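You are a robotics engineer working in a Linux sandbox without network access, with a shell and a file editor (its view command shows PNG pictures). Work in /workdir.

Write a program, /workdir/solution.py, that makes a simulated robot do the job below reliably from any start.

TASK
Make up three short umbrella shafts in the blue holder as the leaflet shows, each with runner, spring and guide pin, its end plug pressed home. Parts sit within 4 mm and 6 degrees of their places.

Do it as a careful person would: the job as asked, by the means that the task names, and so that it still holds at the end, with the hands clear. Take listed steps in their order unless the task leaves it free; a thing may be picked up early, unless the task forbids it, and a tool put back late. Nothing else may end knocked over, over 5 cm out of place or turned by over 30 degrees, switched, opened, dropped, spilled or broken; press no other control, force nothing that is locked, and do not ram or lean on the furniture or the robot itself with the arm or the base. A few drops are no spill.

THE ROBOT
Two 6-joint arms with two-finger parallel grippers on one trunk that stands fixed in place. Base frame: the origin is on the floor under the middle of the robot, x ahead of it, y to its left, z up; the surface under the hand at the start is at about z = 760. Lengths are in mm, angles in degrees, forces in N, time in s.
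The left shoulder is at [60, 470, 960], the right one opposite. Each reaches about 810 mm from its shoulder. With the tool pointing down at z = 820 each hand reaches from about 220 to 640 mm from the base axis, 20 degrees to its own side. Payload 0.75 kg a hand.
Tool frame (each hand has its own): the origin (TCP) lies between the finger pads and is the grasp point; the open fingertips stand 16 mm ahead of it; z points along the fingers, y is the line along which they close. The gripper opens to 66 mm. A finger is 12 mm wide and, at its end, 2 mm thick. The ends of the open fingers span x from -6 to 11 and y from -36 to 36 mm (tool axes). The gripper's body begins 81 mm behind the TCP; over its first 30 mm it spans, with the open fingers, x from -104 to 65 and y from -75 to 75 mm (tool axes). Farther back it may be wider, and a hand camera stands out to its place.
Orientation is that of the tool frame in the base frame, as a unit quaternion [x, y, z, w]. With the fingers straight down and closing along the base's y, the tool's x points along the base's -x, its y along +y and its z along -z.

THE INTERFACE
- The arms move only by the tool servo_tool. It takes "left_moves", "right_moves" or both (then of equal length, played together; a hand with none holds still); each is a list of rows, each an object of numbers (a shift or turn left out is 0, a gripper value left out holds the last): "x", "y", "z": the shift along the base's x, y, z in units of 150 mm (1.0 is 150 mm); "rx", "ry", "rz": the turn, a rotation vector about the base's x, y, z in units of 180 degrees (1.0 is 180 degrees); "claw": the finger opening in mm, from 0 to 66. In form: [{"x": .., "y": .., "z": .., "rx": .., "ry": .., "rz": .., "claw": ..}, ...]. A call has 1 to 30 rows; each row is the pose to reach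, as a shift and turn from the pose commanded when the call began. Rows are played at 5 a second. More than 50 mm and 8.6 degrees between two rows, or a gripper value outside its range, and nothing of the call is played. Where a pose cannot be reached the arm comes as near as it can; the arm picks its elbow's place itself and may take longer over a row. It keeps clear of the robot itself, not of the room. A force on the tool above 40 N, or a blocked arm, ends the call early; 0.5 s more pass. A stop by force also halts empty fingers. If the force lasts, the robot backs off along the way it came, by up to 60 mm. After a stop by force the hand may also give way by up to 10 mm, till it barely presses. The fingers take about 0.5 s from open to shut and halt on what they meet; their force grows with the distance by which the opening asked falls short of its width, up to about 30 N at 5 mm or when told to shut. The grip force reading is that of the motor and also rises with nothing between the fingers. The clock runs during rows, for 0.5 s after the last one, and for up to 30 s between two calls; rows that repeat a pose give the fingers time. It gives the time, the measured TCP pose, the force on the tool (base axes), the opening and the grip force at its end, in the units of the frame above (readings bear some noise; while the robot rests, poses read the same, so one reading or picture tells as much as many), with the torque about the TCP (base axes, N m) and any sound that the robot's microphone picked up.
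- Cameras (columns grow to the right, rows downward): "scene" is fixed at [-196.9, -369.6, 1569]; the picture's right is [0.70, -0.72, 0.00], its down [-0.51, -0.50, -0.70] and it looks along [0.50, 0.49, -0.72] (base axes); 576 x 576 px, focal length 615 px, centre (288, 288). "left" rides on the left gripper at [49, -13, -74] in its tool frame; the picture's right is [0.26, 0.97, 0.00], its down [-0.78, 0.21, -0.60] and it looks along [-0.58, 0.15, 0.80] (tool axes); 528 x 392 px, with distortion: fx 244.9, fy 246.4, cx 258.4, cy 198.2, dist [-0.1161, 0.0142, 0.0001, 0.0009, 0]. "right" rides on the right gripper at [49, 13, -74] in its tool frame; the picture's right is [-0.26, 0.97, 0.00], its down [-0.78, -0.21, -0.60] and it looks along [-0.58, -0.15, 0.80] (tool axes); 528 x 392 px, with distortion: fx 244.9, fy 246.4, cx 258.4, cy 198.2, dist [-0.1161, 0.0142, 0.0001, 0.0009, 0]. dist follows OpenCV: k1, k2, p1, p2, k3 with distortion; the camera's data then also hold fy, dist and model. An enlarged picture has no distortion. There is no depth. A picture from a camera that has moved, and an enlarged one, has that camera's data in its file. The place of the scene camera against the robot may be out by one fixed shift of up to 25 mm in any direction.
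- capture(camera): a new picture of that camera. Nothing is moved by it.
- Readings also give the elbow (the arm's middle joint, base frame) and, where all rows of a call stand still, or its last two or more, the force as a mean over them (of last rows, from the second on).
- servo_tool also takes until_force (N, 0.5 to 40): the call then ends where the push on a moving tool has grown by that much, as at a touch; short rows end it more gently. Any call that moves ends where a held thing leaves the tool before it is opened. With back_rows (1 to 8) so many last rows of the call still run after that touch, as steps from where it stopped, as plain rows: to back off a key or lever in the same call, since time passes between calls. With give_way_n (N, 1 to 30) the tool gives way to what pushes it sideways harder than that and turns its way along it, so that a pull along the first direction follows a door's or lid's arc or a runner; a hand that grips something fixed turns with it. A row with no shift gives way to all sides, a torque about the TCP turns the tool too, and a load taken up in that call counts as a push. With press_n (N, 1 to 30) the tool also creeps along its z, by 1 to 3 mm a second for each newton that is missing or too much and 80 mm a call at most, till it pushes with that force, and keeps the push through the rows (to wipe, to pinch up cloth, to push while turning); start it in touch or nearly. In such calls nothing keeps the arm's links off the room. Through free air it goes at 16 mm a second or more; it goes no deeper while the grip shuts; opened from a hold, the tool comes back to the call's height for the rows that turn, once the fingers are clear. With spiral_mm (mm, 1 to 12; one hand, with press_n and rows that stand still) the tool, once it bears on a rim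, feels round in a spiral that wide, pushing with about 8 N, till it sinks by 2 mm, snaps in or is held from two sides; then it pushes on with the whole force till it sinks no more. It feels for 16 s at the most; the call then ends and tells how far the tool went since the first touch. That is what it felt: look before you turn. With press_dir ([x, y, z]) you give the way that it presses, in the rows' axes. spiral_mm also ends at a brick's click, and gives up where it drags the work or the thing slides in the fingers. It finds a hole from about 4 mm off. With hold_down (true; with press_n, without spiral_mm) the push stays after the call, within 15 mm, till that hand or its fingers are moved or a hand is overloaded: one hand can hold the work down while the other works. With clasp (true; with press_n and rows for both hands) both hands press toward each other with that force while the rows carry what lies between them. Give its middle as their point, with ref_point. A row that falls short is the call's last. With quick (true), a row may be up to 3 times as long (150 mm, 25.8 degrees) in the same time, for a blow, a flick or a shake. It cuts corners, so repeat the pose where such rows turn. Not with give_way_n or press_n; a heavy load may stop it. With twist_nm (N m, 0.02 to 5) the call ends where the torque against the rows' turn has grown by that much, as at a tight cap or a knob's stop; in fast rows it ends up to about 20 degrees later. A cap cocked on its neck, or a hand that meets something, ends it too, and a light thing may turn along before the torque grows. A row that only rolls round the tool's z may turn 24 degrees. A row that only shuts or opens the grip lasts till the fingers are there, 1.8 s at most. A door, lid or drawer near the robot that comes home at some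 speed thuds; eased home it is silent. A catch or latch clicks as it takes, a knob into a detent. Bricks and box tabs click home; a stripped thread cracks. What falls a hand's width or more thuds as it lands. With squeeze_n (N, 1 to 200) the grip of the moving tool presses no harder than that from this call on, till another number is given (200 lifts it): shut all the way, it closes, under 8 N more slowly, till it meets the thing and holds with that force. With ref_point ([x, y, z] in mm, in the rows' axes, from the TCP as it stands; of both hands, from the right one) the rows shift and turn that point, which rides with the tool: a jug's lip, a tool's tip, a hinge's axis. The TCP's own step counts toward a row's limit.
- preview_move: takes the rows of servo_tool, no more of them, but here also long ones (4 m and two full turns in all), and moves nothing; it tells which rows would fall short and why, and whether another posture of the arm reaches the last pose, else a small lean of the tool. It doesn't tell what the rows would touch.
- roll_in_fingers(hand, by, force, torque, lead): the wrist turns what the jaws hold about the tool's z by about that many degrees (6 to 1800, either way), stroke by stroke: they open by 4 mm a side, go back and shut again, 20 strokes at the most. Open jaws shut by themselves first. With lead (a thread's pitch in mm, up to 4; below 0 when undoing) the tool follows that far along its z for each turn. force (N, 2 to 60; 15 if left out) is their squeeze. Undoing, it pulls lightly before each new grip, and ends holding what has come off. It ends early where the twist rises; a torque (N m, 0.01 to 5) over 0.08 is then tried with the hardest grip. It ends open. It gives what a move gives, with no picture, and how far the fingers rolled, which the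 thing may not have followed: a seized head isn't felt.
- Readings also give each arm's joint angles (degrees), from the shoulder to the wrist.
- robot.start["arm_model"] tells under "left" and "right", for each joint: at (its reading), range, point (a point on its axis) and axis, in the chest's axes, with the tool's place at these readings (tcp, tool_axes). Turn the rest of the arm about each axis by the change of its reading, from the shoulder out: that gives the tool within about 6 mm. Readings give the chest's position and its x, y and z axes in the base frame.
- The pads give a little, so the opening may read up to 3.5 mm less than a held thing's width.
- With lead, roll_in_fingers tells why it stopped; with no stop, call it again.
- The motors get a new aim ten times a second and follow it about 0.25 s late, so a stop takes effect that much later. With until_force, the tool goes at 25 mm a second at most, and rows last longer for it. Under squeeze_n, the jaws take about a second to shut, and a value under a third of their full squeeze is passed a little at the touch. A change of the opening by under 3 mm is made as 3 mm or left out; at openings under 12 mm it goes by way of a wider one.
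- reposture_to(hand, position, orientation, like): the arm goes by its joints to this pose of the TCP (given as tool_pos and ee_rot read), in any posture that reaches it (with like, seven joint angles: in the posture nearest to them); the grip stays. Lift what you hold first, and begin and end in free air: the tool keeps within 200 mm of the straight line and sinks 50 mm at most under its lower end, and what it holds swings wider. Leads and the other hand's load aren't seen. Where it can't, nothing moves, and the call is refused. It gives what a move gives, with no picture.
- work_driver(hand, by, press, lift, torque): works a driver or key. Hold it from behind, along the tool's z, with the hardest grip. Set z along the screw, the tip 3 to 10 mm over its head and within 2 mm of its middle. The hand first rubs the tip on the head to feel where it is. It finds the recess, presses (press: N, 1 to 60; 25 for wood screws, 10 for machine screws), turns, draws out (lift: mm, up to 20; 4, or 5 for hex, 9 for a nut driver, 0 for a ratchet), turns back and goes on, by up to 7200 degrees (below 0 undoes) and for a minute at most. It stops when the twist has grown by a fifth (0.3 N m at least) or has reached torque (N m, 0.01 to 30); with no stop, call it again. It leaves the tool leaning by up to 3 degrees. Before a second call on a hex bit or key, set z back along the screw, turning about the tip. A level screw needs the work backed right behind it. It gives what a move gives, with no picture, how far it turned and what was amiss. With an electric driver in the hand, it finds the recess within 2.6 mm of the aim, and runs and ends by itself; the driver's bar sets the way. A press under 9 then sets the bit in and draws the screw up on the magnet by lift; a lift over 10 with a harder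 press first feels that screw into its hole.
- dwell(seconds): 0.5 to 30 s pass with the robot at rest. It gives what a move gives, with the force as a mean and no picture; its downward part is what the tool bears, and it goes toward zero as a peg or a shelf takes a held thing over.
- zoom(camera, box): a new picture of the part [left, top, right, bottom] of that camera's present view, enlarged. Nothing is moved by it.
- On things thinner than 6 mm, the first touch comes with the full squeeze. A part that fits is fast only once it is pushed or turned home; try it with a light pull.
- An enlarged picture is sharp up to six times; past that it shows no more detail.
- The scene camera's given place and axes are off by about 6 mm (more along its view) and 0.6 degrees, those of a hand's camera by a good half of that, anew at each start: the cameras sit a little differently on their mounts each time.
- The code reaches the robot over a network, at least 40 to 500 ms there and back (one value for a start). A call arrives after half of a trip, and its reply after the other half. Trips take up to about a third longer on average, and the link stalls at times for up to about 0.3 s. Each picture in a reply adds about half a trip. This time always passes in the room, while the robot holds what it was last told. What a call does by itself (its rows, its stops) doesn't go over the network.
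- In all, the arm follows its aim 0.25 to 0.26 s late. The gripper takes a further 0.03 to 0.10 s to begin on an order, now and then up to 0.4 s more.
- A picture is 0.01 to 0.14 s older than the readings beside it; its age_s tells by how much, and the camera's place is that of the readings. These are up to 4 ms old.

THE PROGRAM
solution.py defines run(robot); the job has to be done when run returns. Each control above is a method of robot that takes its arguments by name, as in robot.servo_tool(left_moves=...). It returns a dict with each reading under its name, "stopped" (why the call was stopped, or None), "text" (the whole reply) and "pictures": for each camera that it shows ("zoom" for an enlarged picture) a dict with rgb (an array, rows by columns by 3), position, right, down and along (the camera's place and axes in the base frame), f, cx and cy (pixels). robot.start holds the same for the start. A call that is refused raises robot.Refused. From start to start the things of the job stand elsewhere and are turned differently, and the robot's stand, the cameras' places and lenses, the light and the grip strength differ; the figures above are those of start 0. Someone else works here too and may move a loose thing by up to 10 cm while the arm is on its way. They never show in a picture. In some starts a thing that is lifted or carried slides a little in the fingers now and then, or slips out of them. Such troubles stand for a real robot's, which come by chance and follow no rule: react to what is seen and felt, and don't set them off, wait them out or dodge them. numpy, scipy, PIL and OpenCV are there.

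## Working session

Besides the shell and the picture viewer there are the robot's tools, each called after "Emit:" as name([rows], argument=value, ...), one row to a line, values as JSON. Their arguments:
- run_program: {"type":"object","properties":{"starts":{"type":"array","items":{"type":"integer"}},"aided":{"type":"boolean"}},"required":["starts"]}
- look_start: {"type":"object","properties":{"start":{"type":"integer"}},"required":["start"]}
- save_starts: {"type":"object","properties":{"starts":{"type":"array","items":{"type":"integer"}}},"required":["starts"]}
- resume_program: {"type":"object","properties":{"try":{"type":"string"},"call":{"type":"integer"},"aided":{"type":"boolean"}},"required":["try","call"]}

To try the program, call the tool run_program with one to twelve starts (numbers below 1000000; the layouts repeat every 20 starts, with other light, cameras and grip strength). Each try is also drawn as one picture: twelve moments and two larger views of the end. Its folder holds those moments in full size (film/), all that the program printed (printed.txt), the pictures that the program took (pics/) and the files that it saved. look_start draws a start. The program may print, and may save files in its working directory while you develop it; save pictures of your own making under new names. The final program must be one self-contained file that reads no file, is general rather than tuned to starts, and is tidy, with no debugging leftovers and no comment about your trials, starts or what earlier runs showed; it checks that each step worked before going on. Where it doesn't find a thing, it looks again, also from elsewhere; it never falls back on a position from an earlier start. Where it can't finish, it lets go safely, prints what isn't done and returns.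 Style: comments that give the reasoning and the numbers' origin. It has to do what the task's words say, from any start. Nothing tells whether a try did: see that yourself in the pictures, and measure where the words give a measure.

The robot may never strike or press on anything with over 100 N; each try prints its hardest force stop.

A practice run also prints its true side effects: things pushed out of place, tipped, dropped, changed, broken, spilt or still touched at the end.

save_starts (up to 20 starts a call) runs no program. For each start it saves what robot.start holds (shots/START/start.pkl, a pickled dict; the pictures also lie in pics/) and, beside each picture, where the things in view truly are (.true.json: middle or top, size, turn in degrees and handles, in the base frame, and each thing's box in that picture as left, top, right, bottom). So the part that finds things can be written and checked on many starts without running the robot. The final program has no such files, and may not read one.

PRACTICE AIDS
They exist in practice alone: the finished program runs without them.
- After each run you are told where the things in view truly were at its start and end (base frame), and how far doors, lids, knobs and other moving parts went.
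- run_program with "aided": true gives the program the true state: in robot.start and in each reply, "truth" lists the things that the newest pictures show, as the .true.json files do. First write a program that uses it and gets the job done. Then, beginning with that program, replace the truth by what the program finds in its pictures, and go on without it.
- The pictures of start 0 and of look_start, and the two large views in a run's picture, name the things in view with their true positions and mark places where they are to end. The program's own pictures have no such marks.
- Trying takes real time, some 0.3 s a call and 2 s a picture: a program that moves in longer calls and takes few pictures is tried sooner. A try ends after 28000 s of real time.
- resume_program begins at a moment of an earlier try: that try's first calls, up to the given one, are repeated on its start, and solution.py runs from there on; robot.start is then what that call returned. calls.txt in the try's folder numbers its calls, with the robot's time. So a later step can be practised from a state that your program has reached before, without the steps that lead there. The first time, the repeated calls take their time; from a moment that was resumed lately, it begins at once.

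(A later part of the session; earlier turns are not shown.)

```bash
cd /workdir/dev; wc -l src/*; cat src/70_job.py
```

```text
    34 src/00_head.py
    91 src/10_geom.py
    84 src/15_solid.py
   258 src/20_arm.py
    85 src/30_view.py
    73 src/32_shapes.py
    38 src/33_parts.py
   125 src/35_fit.py
   217 src/40_plan.py
    80 src/45_calib.py
   158 src/50_chart.py
   156 src/55_grasp.py
   340 src/60_handle.py
   226 src/70_job.py
  1965 total
# --------------------------------------------------------------------- the job
# Middles of the patches of bench, 170 x 240 mm each, in which parts are looked for.
TILES = [(-105, 230), (-110, 20), (30, 20), (-10, -190), (-105, -220)]
OUTER_TILES = [(-100, -100), (-100, 130), (100, 60), (-100, 340), (-80, -340)]
AWKWARD = 2.6    # a part whose best grasp costs more than this may be better laid out afresh first


class Job:
    def __init__(self, robot):
        self.things = [Thing(HOLDER, np.eye(4))]
        self.arms = left, right = [Worker(robot, side, self.things) for side in ("left", "right")]
        left.other, right.other = right, left
        self.fitted = [{} for _ in SOCKETS]    # for each socket, its parts by their shape
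        self.missed = np.zeros(3)              # where a part was last missed

    def keep_out(self, *solids):
        self.things.append(Thing(Shape("keep-out", None, solids, 15), np.eye(4)))
        return self.things[-1]

    def loose(self, shape):
        return [t for t in self.things if t.shape is shape and all(t is not parts.get(shape) for parts in self.fitted)]

    def start(self):
        """Calibrates both arms and charts the bench. Until then they keep out of where anything may be."""
        left, right = self.arms
        leaflet = Thing(LEAFLET, pose(np.eye(3), [-45, 115, 0]))
        self.things.append(leaflet)
        unknown = self.keep_out(box([-180, 40], [-400, 330], [0, 35]), box([-20, 50], [-290, -140], [0, 56]))
        self.keep_out(box([60, 400], [-600, -10], [0, 48]))    # the pile of umbrellas behind the holder
        for arm in self.arms:
            arm.sweep(arm.parked[0])
        calibrate(right)
        right.park()
        left.shoulder = left.shoulder + right.chain.errors[:3]
        left.chain = Chain(left.shoulder)
        calibrate(left)
        LOGFRAME(left, right)  # DEV
        # The robot keeps its hands off its own platform, up to 110 mm ahead of the shoulders and as far below them.
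        a, b = left.chain.base[:3, 3], right.chain.base[:3, 3]
        self.keep_out(box([40, 110], [-600, 600], [-200, -108])).T = pose(rot(swing([0, 1, 0], a - b)), (a + b) / 2)

        views = [view for tile in TILES for view in self.photograph(tile)]
        chart = Chart(views, [])
        score, T = chart.best_match(LEAFLET, NEUTRAL)
        if score > 0.3:
            leaflet.T = fit_shape(LEAFLET, T, [4, 8, 0.1, 1e-3, 1e-3, 0.03], views, reaches=(10, 6, 3, 1.5)).T
        chart.drop_wide_patches()
        seen = self.things[:2]
        for thing in seen:
            chart.erase(thing, 1)
        for shape in LOOKS:
            parts = find_parts(chart, views, shape, 3, seen)
            parts += [rack_under(parts)] if shape in RACKS and parts else []
            for part in parts:
                chart.erase(part, 5 if part.shape is shape else 3)
            seen += parts
        score, T = chart.best_match(PLUG_BLOCK, WOODEN)
        self.things += seen[2:] + [Thing(PLUG_BLOCK, T)] * int(score > 0.35)
        self.things.remove(unknown)

    def nearest_arm(self, place):
        """The leaflet is in the left arm's way to the back."""
        return self.arms[0 if place[1] > (40 if place[0] > 0 else 0) else 1]

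    def photograph(self, tile):
        """Three views of a patch of the bench, from different sides."""
        arm = self.nearest_arm(tile)
        points = vec(*grid(tile[0] + np.linspace(-85, 85, 3), tile[1] + np.linspace(-120, 120, 4), [20]))
        middle, views = points.mean(0), []
        arm.other.park()
        for _ in range(3):
            q, eye = arm.viewpoints(points, (250, 380), (46, 88), count=8000, share=0.9, subject=self.things)
            sight = unit(eye - middle)
            cost = arm.travel(q) / 1000 + norm(eye - middle) / 300 + np.arccos(sight[:, 2]) * (1 if views else 3)
            cost -= 3 * np.min([norm(sight - unit(view.T[:3, 3] - middle)) for view in views], 0, initial=0.55)
            arm.go_best(q, cost, 25)
            views.append(View(arm, points))
            LOG(kind='tag', view=views[-1].id, tag='survey')  # DEV
        return views

    def mouth(self, shape, k):
        return SOCKETS[k] + UP * (SOCKET_TOP if shape is SHAFT else PLATE_TOP + SHAFT.length)

    def with_shafts(self):
        """The things on the bench, and the shafts as they will stand."""
        return self.things + [Thing(SHAFT, pose(np.eye(3), s + PLATE_TOP * UP)) for s in SOCKETS]

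    def search(self, shape):
        """Looks for a part that has been moved, has fallen or was not found, first near where it was missed."""
        near = np.clip(self.missed[:2], [-110, -300], [60, 300])
        for tile in [near] + 2 * sorted(TILES + OUTER_TILES, key=lambda tile: norm(tile - near)):
            with contextlib.suppress(NoWay):
                views = self.photograph(tile)
                known = [thing for thing in self.things if thing.shape.name != "keep-out"]
                chart = Chart(views, [])
                chart.drop_wide_patches()
                for thing in known:
                    chart.erase(thing, 4 if thing.shape in GRIPS else 1)
                for part in find_parts(chart, views, shape, 2, known):
                    if locate(views[0].arm, part):
                        SAY('found', shape.name, part.middle, part.T[:3, 2])  # DEV
                        self.things.append(part)
                        return True
        return False

    def forget(self, part, place):
        self.things.remove(part)
        self.missed = place

    def present(self, part, k, obstacles, arm):
        """Has a close look at a part and, if it lies awkwardly for socket k, lays it out afresh. Gives its grasp."""
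        mouth, later = self.mouth(part.shape, k), self.with_shafts()
        for _ in range(4):
            if not locate(arm, part):
                self.forget(part, part.middle)
                raise Trouble(f"the {part.shape.name} is not where it was last seen")
            grasp = best_of(direct_grasp(hand, part, mouth, obstacles) for hand in self.arms)
            SAY('present', part.shape.name, k, part.middle, part.T[:3, 2], grasp.cost, grasp.arm and grasp.arm.side)  # DEV
            if grasp.cost < AWKWARD:
                return grasp
            good = holds(GRIPS[part.shape], 36 * DEG)
            taker = best_of(placing(hand, part, good, mouth, later) for hand in self.arms).arm or arm
            shift = best_of(shifting_grasp(hand, part, taker, later) for hand in self.arms)
            SAY('  shift', shift.cost)  # DEV
            if grasp.cost < shift.cost + 1.5:    # handling it twice has its risks too
                return grasp
            if np.isfinite(shift.cost):
                arm = shift.arm
                pick(shift)
                set_down(arm, taker, later)
        raise Trouble(f"no good hold of the {part.shape.name} was found")

    def prepare(self):
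        """Lays out runners and plugs that lie awkwardly, while no shaft stands in the way."""
        for shape in (RUNNER, PLUG):
            done = []

            def step():
                self.complete(shape)
                later = [t for t in self.with_shafts() if shape is RUNNER or t.shape is not RUNNER]
                for part in self.loose(shape):
                    if part not in done:
                        done.append(part)
                        if all(direct_grasp(arm, part, self.mouth(shape, 1), later).cost > AWKWARD for arm in self.arms):
                            self.present(part, 1, later, self.nearest_arm(part.middle))

            with contextlib.suppress(Trouble):    # there is another chance when the part's turn comes
                self.persist(step)

    def complete(self, shape):
        """Sees to it that the places of all parts of this kind are known."""
        while len(self.loose(shape)) < sum(shape not in parts for parts in self.fitted):
            if not self.search(shape):
                raise Hopeless(f"one {shape.name} is nowhere to be seen")

    def fetch(self, shape, k):
        """Picks up the handiest part for socket k, and gives the arm that holds it."""
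        self.complete(shape)
        parts = RNG.permutation(self.loose(shape))
        rough = best_of(direct_grasp(arm, part, self.mouth(shape, k), self.things) for part in parts for arm in self.arms)
        part, arm = (rough.part, rough.arm) if np.isfinite(rough.cost) else (parts[0], self.nearest_arm(parts[0].middle))
        grasp = self.present(part, k, self.things, arm)
        pick(grasp)
        return grasp.arm

    def fit(self, shape, k):
        arm = self.fetch(shape, k)
        part, mouth = arm.held, self.mouth(shape, k)
        at_home = Fitting(arm, SOCKETS[k], self.fitted[k].get(SHAFT)).carry_out()
        self.forget(part, mouth)
        if not at_home:
            if shape not in INNER_PARTS or self.search(shape):
                raise Trouble(f"the {shape.name} fell beside its place")
            print(f"The {shape.name} that was lost over shaft {k + 1} is nowhere on the bench, so it is taken to be inside.")
        self.fitted[k][shape] = Thing(shape, pose(np.eye(3), mouth - GRIPS[shape].depth * UP))
        if shape not in INNER_PARTS:
            self.things.append(self.fitted[k][shape])

    def empty_hands(self):
        for arm in self.arms:
            if arm.held:
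                arm.grip(0)
                if gripping(arm):
                    arm.other.park()
                    set_down(arm, arm, self.things)
                else:
                    self.forget(arm.held, arm.T[:3, 3])
                    arm.held = None

    def persist(self, step, *arguments):
        """Takes a step, again and again from its beginning if something goes wrong."""
        for attempts_left in reversed(range(8)):
            try:
                self.empty_hands()
                SAVE(self)  # DEV
                return step(*arguments)
            except Trouble as trouble:
                SAY('TROUBLE', trouble)  # DEV
                if isinstance(trouble, Hopeless) or not attempts_left:
                    raise
                print(f"Trying again: {trouble}.")

    def stand_clear(self):
        """Puts down whatever is still held and draws both arms back."""
        with contextlib.suppress(Trouble):
            self.persist(self.empty_hands)
        for arm in self.arms * 2:    # one may be in the other's way
            with contextlib.suppress(Trouble):
                arm.park()


def run(robot):
    LOG(kind='start', start={k: v for k, v in robot.start.items() if k != 'pictures'})  # DEV
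    job = Job(robot)
    steps = [(shape, k) for shape in GRIPS for k in range(len(SOCKETS))]
    try:
        job.start()
        job.prepare()
        for step in steps:
            job.persist(job.fit, *step)
    except (Trouble, robot.Refused) as trouble:
        print(f"Stopped: {trouble}.")
    job.stand_clear()
    undone = [f"{shape.name} {k + 1}" for shape, k in steps if shape not in job.fitted[k]]
    print(f"Not done: {', '.join(undone)}." if undone else "All three shafts are made up.")
    SAY('END')  # DEV
```

```bash
cd /workdir/runs/021_start37; cat printed.txt; wc -l say.txt; tail -120 say.txt | cut -c1-260
```

```text
Trying again: no good hold of the end plug was found.
Trying again: the runner is not where it was last seen.
Trying again: no room for the left hand's camera.
Trying again: no room for the left hand's camera.
Trying again: no room for the left hand's camera.
Trying again: no room for the left hand's camera.
Trying again: no room for the left hand's camera.
Trying again: no room for the left hand's camera.
Trying again: no room for the left hand's camera.
Stopped: no room for the left hand's camera.
Not done: runner 3, spring 1, spring 2, spring 3, guide pin 1, guide pin 2, guide pin 3, end plug 1, end plug 2, end plug 3.
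76 say.txt
91 210s present end plug 1 [-134.0,36.5,18.8] [-0.0,0.0,1.0] 1.7 right
96 232s present end plug 1 [-95.7,80.4,9.5] [-0.2,1.0,-0.0] inf left
96 271s   shift inf
101 287s present end plug 1 [-95.5,80.2,9.5] [-0.2,1.0,-0.0] inf left
101 314s   shift inf
106 332s present end plug 1 [-95.8,80.2,9.8] [-0.2,1.0,0.0] inf left
106 347s   shift inf
111 364s present end plug 1 [-95.8,80.3,9.5] [-0.2,1.0,0.0] inf left
111 383s   shift inf
111 383s TROUBLE no good hold of the end plug was found
116 406s present shaft 0 [-107.6,209.3,21.0] [0.2,-1.0,-0.0] 0.2 left
128 435s    v49 96/72 71/68 moved [-0.6,0.4,-0.0] [0.0,-0.5] mouth [-0.0,0.0] off [-0.4,-1.0] 18.8
131 440s    v51 88/65 65/71 moved [-0.1,-0.6,-0.0] [0.0,0.5] mouth [-0.0,0.0] off [-0.5,-2.1] 7.6
133 443s    settled [-0.1,0.0] 2.4 aim [0.0,0.0]
134 445s    poked [-0.5,0.1] -5.8
136 446s    v53 85/63 72/74 moved [0.2,0.3,-0.2] [-0.1,0.1] mouth [-0.0,-0.0] off [-0.3,0.4] -6.1
137 449s    led [-0.0,-0.3] -17.4 [3.4,-8.0,-1.9]
138 451s    led [-0.1,0.7] -27.9 [-0.9,4.8,-1.0]
142 455s    rest v55 66/79 0.73 102.1 -27.7
147 470s present shaft 1 [-143.6,201.6,20.9] [0.2,-1.0,-0.0] 0.2 left
160 502s    v60 95/71 86/71 moved [-0.1,-0.4,-0.0] [0.3,-0.8] mouth [0.0,0.0] off [-0.9,-0.7] 17.6
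163 507s    v62 95/64 88/72 moved [-0.3,-0.0,-0.1] [-0.2,1.0] mouth [0.0,0.0] off [-1.1,0.4] 4.0
170 517s    settled [-0.2,0.3] 2.3 aim [0.0,0.0]
171 518s    poked [0.1,-0.3] -6.6
173 520s    v64 90/60 91/79 moved [-0.2,0.3,-0.1] [0.0,0.1] mouth [-0.0,0.0] off [-0.2,0.0] -6.7
174 522s    led [0.0,-0.1] -17.1 [-0.2,3.0,-1.2]
175 524s    led [0.2,-0.3] -27.7 [1.7,-4.5,-0.7]
179 528s    rest v66 94/81 0.88 136.9 -27.8
186 547s present shaft 2 [-71.4,217.7,20.6] [0.2,-1.0,-0.0] 0.5 left
199 578s    v71 90/68 86/80 moved [-0.8,-1.1,-0.4] [-0.6,0.5] mouth [0.0,0.0] off [-0.9,-0.4] 16.8
202 583s    v73 90/61 77/80 moved [0.3,0.0,0.1] [0.2,-0.5] mouth [0.0,0.0] off [-0.4,1.1] 5.2
209 595s    settled [-0.3,0.3] 2.9 aim [0.0,0.0]
210 596s    poked [-0.3,-0.2] -5.9
212 598s    v75 86/59 79/78 moved [0.2,0.3,-0.0] [0.0,-0.3] mouth [0.0,0.0] off [-0.1,0.1] -5.9
213 601s    led [0.4,-0.2] -16.9 [0.7,-1.3,-1.1]
214 603s    led [0.5,0.6] -27.8 [0.6,-1.9,-0.9]
218 608s    rest v77 75/73 0.75 113.0 -27.7
224 630s TROUBLE the runner is not where it was last seen
240 669s found runner [-1.5,-71.1,20.6] [0.0,0.1,1.0]
245 685s present runner 0 [-75.7,-34.2,16.4] [0.0,0.0,1.0] 0.1 right
259 727s    v91 70/70 72/69 moved [-0.9,0.5,-0.4] [1.2,1.1] mouth [-0.0,0.3] off [-2.2,-0.4] 17.3
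262 731s    v93 78/74 71/62 moved [0.3,0.2,0.2] [-0.1,-0.5] mouth [0.0,0.0] off [0.0,-1.6] 4.3
264 734s    settled [-0.3,-0.3] 3.8 aim [0.0,0.0]
265 736s    poked [-0.3,-0.4] -1.8
267 737s    v95 80/79 72/56 moved [-0.4,0.1,-0.5] [0.7,0.6] mouth [-0.2,0.1] off [-0.5,-0.4] -2.3
269 740s    settled [0.7,0.1] 4.1 aim [0.3,0.1]
270 742s    poked [-0.6,-0.6] -3.5
272 744s    v97 81/82 70/56 moved [0.1,0.0,0.6] [-0.2,-0.1] mouth [-0.2,0.1] off [-0.3,-0.8] -2.9
273 747s    led [-0.7,-1.4] -32.8 [-4.2,-3.7,-2.7]
274 749s    led [-0.2,-0.2] -46.5 [-6.4,-3.6,-2.1]
275 751s    led [-0.3,0.2] -61.1 [0.5,0.1,-1.8]
276 754s    led [0.4,0.4] -75.6 [3.7,3.3,-0.5]
277 756s    led [-0.2,0.2] -90.5 [-1.3,-1.4,-1.6]
278 759s    led [-0.5,-0.0] -101.3 [-4.9,-2.8,-0.3]
282 763s    rest v99 76/66 0.71 108.1 -102.1
291 785s present runner 1 [-75.1,59.9,16.4] [0.0,-0.0,1.0] 0.1 left
303 810s    v104 77/69 69/65 moved [0.8,-0.2,-0.2] [-2.2,-3.3] mouth [0.6,-0.1] off [1.5,-1.1] 18.5
306 815s    v106 73/64 74/54 moved [-0.7,0.1,0.5] [2.0,1.7] mouth [-0.1,-0.1] off [-1.1,-0.5] 7.0
311 822s    settled [0.3,-0.2] 3.0 aim [0.0,0.0]
312 823s    poked [0.4,-1.0] -4.1
314 825s    v108 97/75 68/61 moved [0.4,0.2,-0.1] [1.2,-1.1] mouth [-0.1,-0.2] off [0.7,-0.7] -4.2
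315 828s    led [0.6,0.3] -33.0 [0.3,0.0,-1.9]
316 830s    led [-0.5,0.7] -48.8 [-1.3,2.3,-1.9]
317 833s    led [-0.4,-0.1] -65.8 [-0.1,0.1,-1.7]
318 835s    led [-0.9,0.8] -81.7 [-2.2,4.4,-1.8]
319 837s    led [-0.1,0.7] -98.5 [-0.4,2.1,-1.5]
323 842s    rest v110 73/96 0.76 76.9 -101.4
325 848s TROUBLE no room for the left hand's camera
325 851s TROUBLE no room for the left hand's camera
325 853s TROUBLE no room for the left hand's camera
325 855s TROUBLE no room for the left hand's camera
325 856s TROUBLE no room for the left hand's camera
325 857s TROUBLE no room for the left hand's camera
325 859s TROUBLE no room for the left hand's camera
325 860s TROUBLE no room for the left hand's camera
326 867s END
```

```bash
cd /workdir/dev; cat src/00_head.py src/10_geom.py src/15_solid.py src/20_arm.py
```

```text
"""Makes up three short umbrella shafts in the blue holder, in the leaflet's order."""
import collections
import contextlib
import functools
import itertools

import cv2
import numpy as np
from scipy.linalg import block_diag
from scipy.optimize import least_squares
from scipy.spatial import ConvexHull
from scipy.spatial.transform import Rotation

DEG = np.pi / 180
UP = np.array([0.0, 0.0, 1.0])
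RNG = np.random.default_rng(0)


class Trouble(Exception):
    """A step did not work; the caller may look again and retry."""


class NoWay(Trouble):
    """No move was found, and none was made."""


class Slipped(Trouble):
    """The fingers have lost their part."""


class Hopeless(Trouble):
    """All that could be tried has been tried."""


# ---------------------------------------------------------------- geometry
# Poses are 4x4 matrices. Most helpers take stacks of them, so that thousands
# of candidate poses can be weighed at once.

def norm(v):
    return np.linalg.norm(v, axis=-1)


def unit(v):
    return v / np.maximum(norm(v), 1e-9)[..., None]


def vec(x, y, z):
    return np.stack(np.broadcast_arrays(x, y, z), -1).astype(float)


def turn(axis, angle):
    """Rotation about coordinate axis 0, 1 or 2."""
    R = np.zeros(np.shape(angle) + (3, 3))
    i, j = (axis + 1) % 3, (axis + 2) % 3
    R[..., axis, axis] = 1
    R[..., i, i] = R[..., j, j] = np.cos(angle)
    R[..., j, i] = np.sin(angle)
    R[..., i, j] = -np.sin(angle)
    return R


def rot(v):
    return Rotation.from_rotvec(v).as_matrix()


def rotvec(R):
    return Rotation.from_matrix(R).as_rotvec()


def pose(R, p):
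    T = np.zeros(np.broadcast_shapes(np.shape(R)[:-2], np.shape(p)[:-1]) + (4, 4))
    T[..., :3, :3], T[..., :3, 3], T[..., 3, 3] = R, p, 1
    return T


def shifted(T, d):
    return pose(T[..., :3, :3], T[..., :3, 3] + d)


def inv(T):
    R = np.swapaxes(T[..., :3, :3], -1, -2)
    return pose(R, -(R @ T[..., :3, 3:])[..., 0])


def apply(T, X):
    """Points X (n, 3) of the frame T, in its parent frame."""
    return np.asarray(X, float) @ np.swapaxes(T[..., :3, :3], -1, -2) + T[..., None, :3, 3]


def nudged(T, x):
    """T shifted by x[:3] and turned about its own origin by x[3:]."""
    return pose(rot(x[..., 3:]) @ T[..., :3, :3], T[..., :3, 3] + x[..., :3])


def gap(A, B):
    """The x for which nudged(B, x) is A."""
    return np.concatenate([A[..., :3, 3] - B[..., :3, 3],
                           rotvec(A[..., :3, :3] @ np.swapaxes(B[..., :3, :3], -1, -2))], -1)


def swing(a, b):
    """Rotation vector of the shortest turn from direction a to direction b."""
    c = np.cross(a, b)
    return unit(c) * np.arctan2(norm(c), np.sum(a * b, -1))[..., None]


def facing(heading, dip, spin=0.0):
    """Axes whose z has this compass heading and dips so far below the horizon.
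    With no spin, x (a hand's camera side) is the underside."""
    return turn(2, heading) @ turn(1, np.pi / 2 + dip) @ turn(2, spin)


def ramp(x, zero, one):
    return np.clip((x - zero) / (one - zero), 0, 1)


def circle(radius, count):
    a = (np.arange(count) + 0.5) * 2 * np.pi / count
    return radius * vec(np.cos(a), np.sin(a), 0)


def grid(*axes):
    return [a.ravel() for a in np.meshgrid(*axes, indexing="ij")]


# ------------------------------------------------------------------ solids

class Solid:
    """A convex body: to keep clear of, to hide things from a camera, and to be seen in outline."""

    def __init__(self, points):
        self.hull = ConvexHull(points)
        self.corners = self.hull.points[self.hull.vertices]
        self.faces = np.unique(self.hull.equations.round(4), axis=0).astype(np.float32)
        self.middle = (self.corners.min(0) + self.corners.max(0)) / 2
        self.radius = norm(self.corners - self.middle).max()

    def heights(self, X):
        """How far points are outside each face."""
        return X.astype(np.float32) @ self.faces[:, :3].T + self.faces[:, 3]

    def crossed(self, X, eye):
        """Which lines from X to the eye pass through the body."""
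        X, eye = np.broadcast_arrays(X, eye)
        near = norm(np.cross(self.middle - X, unit(eye - X))) < self.radius
        a, b = self.heights(X[near]), self.heights(eye[near])
        t = a / np.where(a == b, 1e-9, a - b)
        near[near] = (np.where(a > 0, t, 0).max(1) < np.where(b > 0, t, 1).min(1)) & ~np.any((a > 0) & (b > 0), 1)
        return near

    def outline(self, eye, spacing):
        """Points on the outline that this eye sees, their tangents and their outward directions."""
        front = self.hull.equations @ np.r_[eye, 1] > 0
        face, k = np.nonzero(front[:, None] & ~front[self.hull.neighbors])
        a, b = (self.hull.points[self.hull.simplices[face, (k + i) % 3]] for i in (1, 2))
        reached = np.cumsum(norm(b - a))
        s = np.arange(spacing / 2, reached.max(initial=0), spacing)
        edge = np.searchsorted(reached, s)
        tangent = unit(b - a)[edge]
        X = b[edge] - tangent * (reached[edge] - s)[:, None]
        outward = unit(np.cross(tangent, eye - X))
        return X, tangent, outward * np.sign(np.sum(outward * (X - self.middle), 1))[:, None]

    @functools.cache
    def skin(self, spacing):
        """Points all over the surface."""
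        points = [self.corners]
        for triangle in self.hull.points[self.hull.simplices]:
            n = int(1.5 * norm(triangle - np.roll(triangle, 1, 0)).max() / spacing) + 1
            i, j = np.triu_indices(n + 1)
            points.append(vec(i, j - i, n - j) @ triangle / n)
        points = np.concatenate(points)
        return points[np.unique(np.floor(points / spacing), axis=0, return_index=True)[1]]


def box(x, y, z):
    return Solid(vec(*grid(x, y, z)))


def prism(x, y, z):
    """An outline in x and z, drawn out along y."""
    return Solid(np.vstack([vec(x, side, z) for side in y]))


def lathe(*profile, sides=24):
    """A solid round the z axis through these (radius, z)."""
    return Solid(np.vstack([circle(r, sides) + z * UP for r, z in profile]))


# The hand in the tool frame, and the forearm from the wrist's centre, as the
# other hand's camera shows them. A finger's y counts outward from its pad.
FINGER = np.vstack([vec(*grid([-1.8, 8.7], [0, 2], [16.5])), vec(*grid([-28, 28], [0, 23], [-44])),
                    vec(*grid([-30, 30], [0, 23], [-52])), vec(*grid([-22, 22], [2, 23], [-74]))])
PALM = [box([-26, 26], [-76, 76], [-102, -70]),                           # the fingers' rail
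        prism([20, 55, 67, 52, 20], [-25, 25], [-76, -67, -82, -93, -90]),    # the camera
        prism([-20, -93, -110, -70, -20], [-27, 27], [-115, -93, -124, -142, -138]),    # the bracket opposite
        lathe((44, -102), (44, -225), sides=8)]     # the wrist
FOREARM_BODY = box([-32, 32], [-36, 36], [-320, 25])


@functools.cache
def fingers(opening):
    return [Solid((FINGER + [0, opening / 2, 0]) * [1, s, 1]) for s in (-1, 1)]


def behind_fingers(X, eye, opening):
    return np.any([finger.crossed(X, eye) for finger in fingers(round(opening))], 0)


# -------------------------------------------------------------------- arms
# Joints: waist, shoulder, elbow, forearm roll, wrist pitch, hand spin. Lengths
# and the upper arm's crank are those of robot.start["arm_model"].
UPPER_ARM, FOREARM, HAND, CRANK = 305.85, 300.0, 199.7, 11.227 * DEG
# Inside the true ranges, and away from a straight elbow (11 degrees) and a
# straight wrist (0), near which servo_tool cannot follow rows accurately.
JOINT_LOW = np.array([-120, -60, 44, -150, 22, -168]) * DEG
JOINT_HIGH = np.array([120, 64, 150, 150, 120, 168]) * DEG
JOINT_LEVER = np.array([600, 600, 450, 150, 200, 70])   # mm of hand travel per radian
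SHAKE = np.radians([0.12, 0.12, 0.18, 0.2, 0.15, 0.22])    # scatter of a repeated move


def weight_torques(q):
    """Rough torque (N m) that the arm's own weight puts on each joint."""
    fore, roll, pitch = q[..., 1] + q[..., 2], q[..., 3], q[..., 4]
    s, c = np.sin(fore), np.cos(fore)
    elbow = 3.7 * s + 0.7 * (c * np.cos(roll) * np.sin(pitch) + s * np.cos(pitch))
    return np.stack([0 * s, 5.85 * np.sin(q[..., 1] + CRANK) + elbow, elbow,
                     -0.7 * s * np.sin(roll) * np.sin(pitch),
                     0.7 * (s * np.cos(roll) * np.cos(pitch) + c * np.sin(pitch)), 0 * s], -1)


class Chain:
    """Kinematics of one arm, from joint readings, with the errors of a real one."""
    # Expected size of each error: shoulder's place, lean of the stand, joint
    # zeros, bending per N m, link lengths, camera's seat on the hand.
    SPREAD = np.r_[[60, 60, 6], [0.1 * DEG] * 2, np.array([3, 0.7, 0.7, 3, 3, 3]) * DEG,
                   np.array([1e-3, 0.05, 0.1, 0.4, 0.4, 1e-3]) * DEG, [0.7] * 2,
                   [3] * 3, [0.4 * DEG] * 3]

    def __init__(self, shoulder, errors=np.zeros(len(SPREAD))):
        self.errors = errors
        self.base = pose(rot(np.r_[errors[3:5], 0]), shoulder + errors[:3])
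        self.zero, self.bend = errors[5:11], errors[11:17]
        self.upper, self.fore = UPPER_ARM + errors[17], FOREARM + errors[18]
        self.seat = errors[19:]

    def links(self, q):
        """Poses of the forearm (at the wrist's centre) and of the tool."""
        q = q + self.zero + self.bend * weight_torques(q)
        waist = self.base[:3, :3] @ turn(2, q[..., 0])
        elbow = self.base[:3, 3] + (waist @ turn(1, q[..., 1] + CRANK))[..., 2] * self.upper
        fore = waist @ turn(1, q[..., 1] + q[..., 2]) @ turn(2, q[..., 3])
        wrist = elbow + fore[..., 2] * self.fore
        R = fore @ turn(1, q[..., 4]) @ turn(2, q[..., 5])
        return pose(fore, wrist), pose(R, wrist + R[..., 2] * HAND)

    def tool(self, q):
        return self.links(q)[1]

    def joints(self, T):
        """Readings at which the tool is at T, elbow up and wrist bent forward."""
        T = inv(self.base) @ T
        w = T[..., :3, 3] - T[..., :3, 2] * HAND
        d, u, f = norm(w), self.upper, self.fore
        waist, slope = np.arctan2(w[..., 1], w[..., 0]), np.arccos(w[..., 2] / d)
        shoulder = slope - np.arccos(np.clip((u * u + d * d - f * f) / (2 * u * d), -1, 1)) - CRANK
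        fore = slope + np.arccos(np.clip((f * f + d * d - u * u) / (2 * f * d), -1, 1))
        M = np.swapaxes(turn(2, waist) @ turn(1, fore), -1, -2) @ T[..., :3, :3]
        q = np.stack([waist, shoulder, fore - shoulder, np.arctan2(M[..., 1, 2], M[..., 0, 2]),
                      np.arccos(np.clip(M[..., 2, 2], -1, 1)),
                      np.arctan2(M[..., 2, 1], -M[..., 2, 0])], -1) - self.zero
        return q - self.bend * weight_torques(q - self.bend * weight_torques(q))


def joint_room(q):
    """How far (radians) the nearest joint is from its limit; below 0 is out of reach."""
    return np.minimum(q - JOINT_LOW, JOINT_HIGH - q).min(-1)


class Arm:
    """One arm: its readings, its calibration and moves that allow for its friction.

    A joint stays put until its command has crossed a dead band, and then trails it
    by half that band plus its sag. A Kalman filter learns this lag from every move.
    Any move also shakes all joints by about 1 mm at the hand, so the command of a
    joint that is to stay put is kept in the middle of its band.
    """
    # The lag's terms: the commanded pose's unknown offset (shift, turn), then for each joint its
    # sag per N m, its half band, the band's growth per N m, and a rest that varies with posture.
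    LAG = np.r_[np.zeros(6), np.radians([[0, -0.14, -0.14, -0.5, -0.5, 0], [0.17, 0.28, 0.2, 0.2, 0.15, 0.2],
                                         [0, 0.07, 0.07, 0.2, 0.2, 0], [0] * 6]).ravel()]
    LAG_SPREAD = np.r_[[4] * 3, [0.6 * DEG] * 3,
                       np.radians([[0, 0.02, 0.03, 0.2, 0.2, 0], [0.04, 0.12, 0.1, 0.03, 0.04, 0.03],
                                   [0, 0.02, 0.02, 0.08, 0.08, 0], [0.05] * 6]).ravel()]

    def __init__(self, robot, side):
        self.robot, self.side, self.other = robot, side, None
        self.sign = 1 if side == "right" else -1    # the left arm's axial joints count the other way
        start = robot.start
        shoulder = np.array([60.0, -470 * self.sign, 960])
        self.nominal = Chain(shoulder)
        self.read(start)
        self.mount = inv(self.nominal.tool(self.q)) @ camera_pose(start["pictures"][side])
        self.lens = start["pictures"][side]
        # Until the holder is seen, the bench frame is put in the middle of both arms' reach.
        self.shoulder = shoulder - [430, 0, 760]
        self.chain = Chain(self.shoulder)
        self.sightings = []
        self.lag, self.lag_cover = self.LAG.copy(), np.diag(self.LAG_SPREAD ** 2)
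        self.lose_command()
        self.claw, self.heard = 66.0, ""
        self.held = self.hold = self.pinch = None    # the part in the fingers, its pose in the tool frame, its width

    def read(self, reply):
        """Joint angles come rounded to 0.1 degree (1 mm at the hand); the tool's pose refines them."""
        a = np.radians(reply[self.side + "_joint angles"])
        q = np.delete(a, 2) * [self.sign, 1, 1, self.sign, 1, self.sign]
        T = pose(Rotation.from_quat(reply[self.side + "_ee_rot"]).as_matrix(), reply[self.side + "_tool_pos"])
        here = self.nominal.tool(q)
        noise = np.r_[[0.05] * 3, [0.035 * DEG] * 3]
        J = (gap(self.nominal.tool(q + 1e-5 * np.eye(6)), here) / 1e-5 / noise).T
        self.q = q + np.linalg.solve(J.T @ J + np.eye(6) / (0.03 * DEG) ** 2, J.T @ (gap(T, here) / noise))
        self.opening = reply[self.side + "_opening"]
        self.force = np.array(reply[self.side + "_force"])

    @property
    def T(self):
        return self.chain.tool(self.q)

    @property
    def camera(self):
        """The camera's pose in the tool frame."""
        return nudged(self.mount, self.chain.seat)

    def calibrate(self):
        """Fits the chain's errors to all sightings of the holder."""
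        q, seen, weight = (np.array(a) for a in zip(*self.sightings))

        def misfit(x):
            chain = Chain(self.shoulder, x * Chain.SPREAD)
            off = gap(chain.tool(q) @ nudged(self.mount, chain.seat) @ seen, np.eye(4))
            return np.r_[(weight @ off[..., None]).ravel(), x]

        best = least_squares(misfit, self.chain.errors / Chain.SPREAD, loss="soft_l1", f_scale=3)
        self.chain = Chain(self.shoulder, best.x * Chain.SPREAD)
        self.knowledge = best.jac.T @ best.jac
        return norm(best.fun[:6 * len(q)].reshape(-1, 6))

    def lose_command(self):
        """At the start and after a stop, the commanded pose is only known to lie near the read one."""
        self.lag[:6] = self.lag_cover[:6] = self.lag_cover[:, :6] = 0
        self.lag_cover[:6, :6] = np.diag(self.LAG_SPREAD[:6] ** 2)
        self.aim = self.q + self.lag_terms(self.q, np.zeros(6)) @ self.lag

    def lag_terms(self, q, way):
        T, load = self.nominal.tool(q), weight_torques(q)
        per_nudge = np.linalg.inv(gap(self.nominal.tool(q + 1e-5 * np.eye(6)), T).T / 1e-5)
        return np.c_[per_nudge[:, :3], per_nudge[:, 3:] @ T[:3, :3],
                     np.diag(load), np.diag(way), np.diag(way * np.abs(load)), np.eye(6)]

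    def yielding(self, q, force):
        """How far beyond q the joints must be sent for the tool to push with this force."""
        lever = (self.chain.tool(q + 1e-5 * np.eye(6)) - self.chain.tool(q))[:, :3, 3] / 1e-5 / 1000
        return -self.lag[6:12] * (lever @ force)

    def learn_lag(self, start, path, aim, way):
        travel = norm((self.q - start) * JOINT_LEVER)
        self.lag_cover[-6:, -6:] += np.eye(6) * ((0.005 + min(travel / 5000, 0.04)) * DEG) ** 2
        last = np.diff(np.vstack([start, path])[-4:], axis=0)
        brisk = norm(last * JOINT_LEVER).max() > 9    # the arm then comes to rest less predictably
        driven = np.abs(last.sum(0)) > 2 * SHAKE
        H = self.lag_terms(self.q, way)[driven]
        noise = np.diag(SHAKE[driven] * (2 if brisk else 1.2)) ** 2
        gain = self.lag_cover @ H.T @ np.linalg.inv(H @ self.lag_cover @ H.T + noise)
        self.lag += gain @ ((aim - self.q)[driven] - H @ self.lag)
        self.lag_cover -= gain @ H @ self.lag_cover

    def play(self, rows):
        """False if the robot cut these rows short."""
        reply = self.robot.servo_tool(**{self.side + "_moves": [dict(row, claw=self.claw) for row in rows]})
        self.read(reply)
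        self.other.read(reply)
        self.heard += str(reply.get("heard", ""))
        self.reply = reply  # DEV
        if reply["stopped"] or "out of reach" in reply["text"]:
            print('STOP', reply['stopped'], [l for l in reply['text'].splitlines() if 'reach' in l])  # DEV
            self.lose_command()
            self.read(self.robot.servo_tool(**{self.side + "_moves": [{"claw": self.claw}] * 4}))    # a stop halts the fingers too
            _NC[0] += 1  # DEV
            return False
        return True

    def follow(self, path, claw=None, touching=False):
        """Moves through these joint readings, one row each. False if the robot cut it short."""
        self.claw = self.claw if claw is None else float(claw)
        start, aims = self.q, [self.aim]
        ways = np.sign(np.diff(np.vstack([start, path]), axis=0).round(5))
        driven = [q + self.lag_terms(q, way) @ self.lag for q, way in zip(path, ways)]
        for aim in driven + [driven[-1]] * 2 + [path[-1] + self.lag_terms(path[-1], np.zeros(6)) @ self.lag]:    # arrive, slacken
            step = gap(*self.nominal.tool(np.array([aim, aims[-1]])))
            count = int(max(norm(step[:3]) / 46, norm(step[3:]) / (8 * DEG))) + 1    # a row may be 50 mm and 8.6 degrees
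            aims.extend(np.linspace(aims[-1], aim, count + 1)[1:])
        self.aim, poses = aims[-1], self.nominal.tool(np.array(aims))
        for first in range(0, len(poses) - 1, 30):
            steps = gap(poses[first + 1:first + 31], poses[first]) / ([150] * 3 + [np.pi] * 3)
            if not self.play([dict(zip(("x", "y", "z", "rx", "ry", "rz"), step)) for step in steps.tolist()]):
                LOGMOVE(self, start, path, steps, self.reply, touching)  # DEV
                return False
            LOGMOVE(self, start, path, steps, self.reply, touching)  # DEV
        if not touching:
            self.learn_lag(start, path, driven[-1], ways[-1])
        return True

    def grip(self, opening):
        """Moves only the fingers, which does not shake the arm. They may start 0.5 s late."""
        self.claw = float(opening)
        self.play([{}] * 4)
        LOGMOVE(self, self.q, [self.q], None, self.reply, True)  # DEV

    def sweep(self, *postures, claw=None):
        """Goes through these postures on straight lines in joint space, easing in and out."""
        path = []
        for a, b in zip((self.q,) + postures, postures):
            for n in itertools.count(2):
                leg = a + (b - a) * (0.5 - 0.5 * np.cos(np.linspace(0, np.pi, n + 1)))[:, None]
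                T = self.nominal.tool(leg)
                step = gap(T[1:], T[:-1])
                # Two thirds of the top speed, at which the arm keeps to its way and stops smoothly.
                if (norm(step[:, :3]).max() < 32 and norm(step[:, 3:]).max() < 6.3 * DEG
                        and np.abs(np.diff(leg, axis=0)).max() < 9 * DEG):
                    break
            path.extend(leg[1:])
        return self.follow(path, claw)

    def line_to(self, T, step):
        off = gap(T, self.T)
        n = int(max(norm(off[:3]) / step, norm(off[3:]) / (3 * DEG))) + 1
        return self.chain.joints(nudged(self.T, off * np.linspace(0, 1, n + 1)[1:, None]))

    def glide(self, T, step=5.0, **options):
        """Moves the tool to T on a straight line, so many mm a row."""
        return self.follow(self.line_to(T, step), **options)

    def best_step(self, T, point, tolerance):
        """How far a point of the tool frame is from where T has it, in tolerances (as in
        nudged), and the joint step that mends this best with the least shaking."""
        carried = pose(np.eye(3), point)
        choices = np.array(list(itertools.product((0.0, 1.0), repeat=6)))[1:]
        off = gap(T @ carried, self.T @ carried) / tolerance
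        J = (gap(self.chain.tool(self.q + 1e-5 * np.eye(6)) @ carried, self.T @ carried) / tolerance).T / 1e-5
        used, dear = J * choices[:, None], (0.6 / DEG) ** 2    # a degree of any joint weighs 0.6 tolerances
        steps = np.linalg.solve(used.mT @ used + dear * np.eye(6), (off @ used)[..., None])[..., 0]
        cost = np.sum((steps @ J.T - off) ** 2 + dear * steps ** 2 + choices * (0.1 + SHAKE ** 2 * np.sum(J ** 2, 0)), 1)
        return np.abs(off).max(), steps[cost.argmin()]

    def settle(self, T, point, tolerance, tries=14, touching=True):
        """Nudges single joints until that point is within its tolerances, less choosy as the tries run out."""
        balked = np.zeros(6)
        for allowed in np.linspace(0.75, 1.4, tries):
            off, step = self.best_step(T, point, tolerance)
            if off < allowed:
                return
            before = self.q
            self.follow([before + step + np.sign(step) * balked * SHAKE / 2], touching=touching)
            balked = np.where(np.abs(self.q - before) > SHAKE / 3, 0, balked + (step != 0))
```

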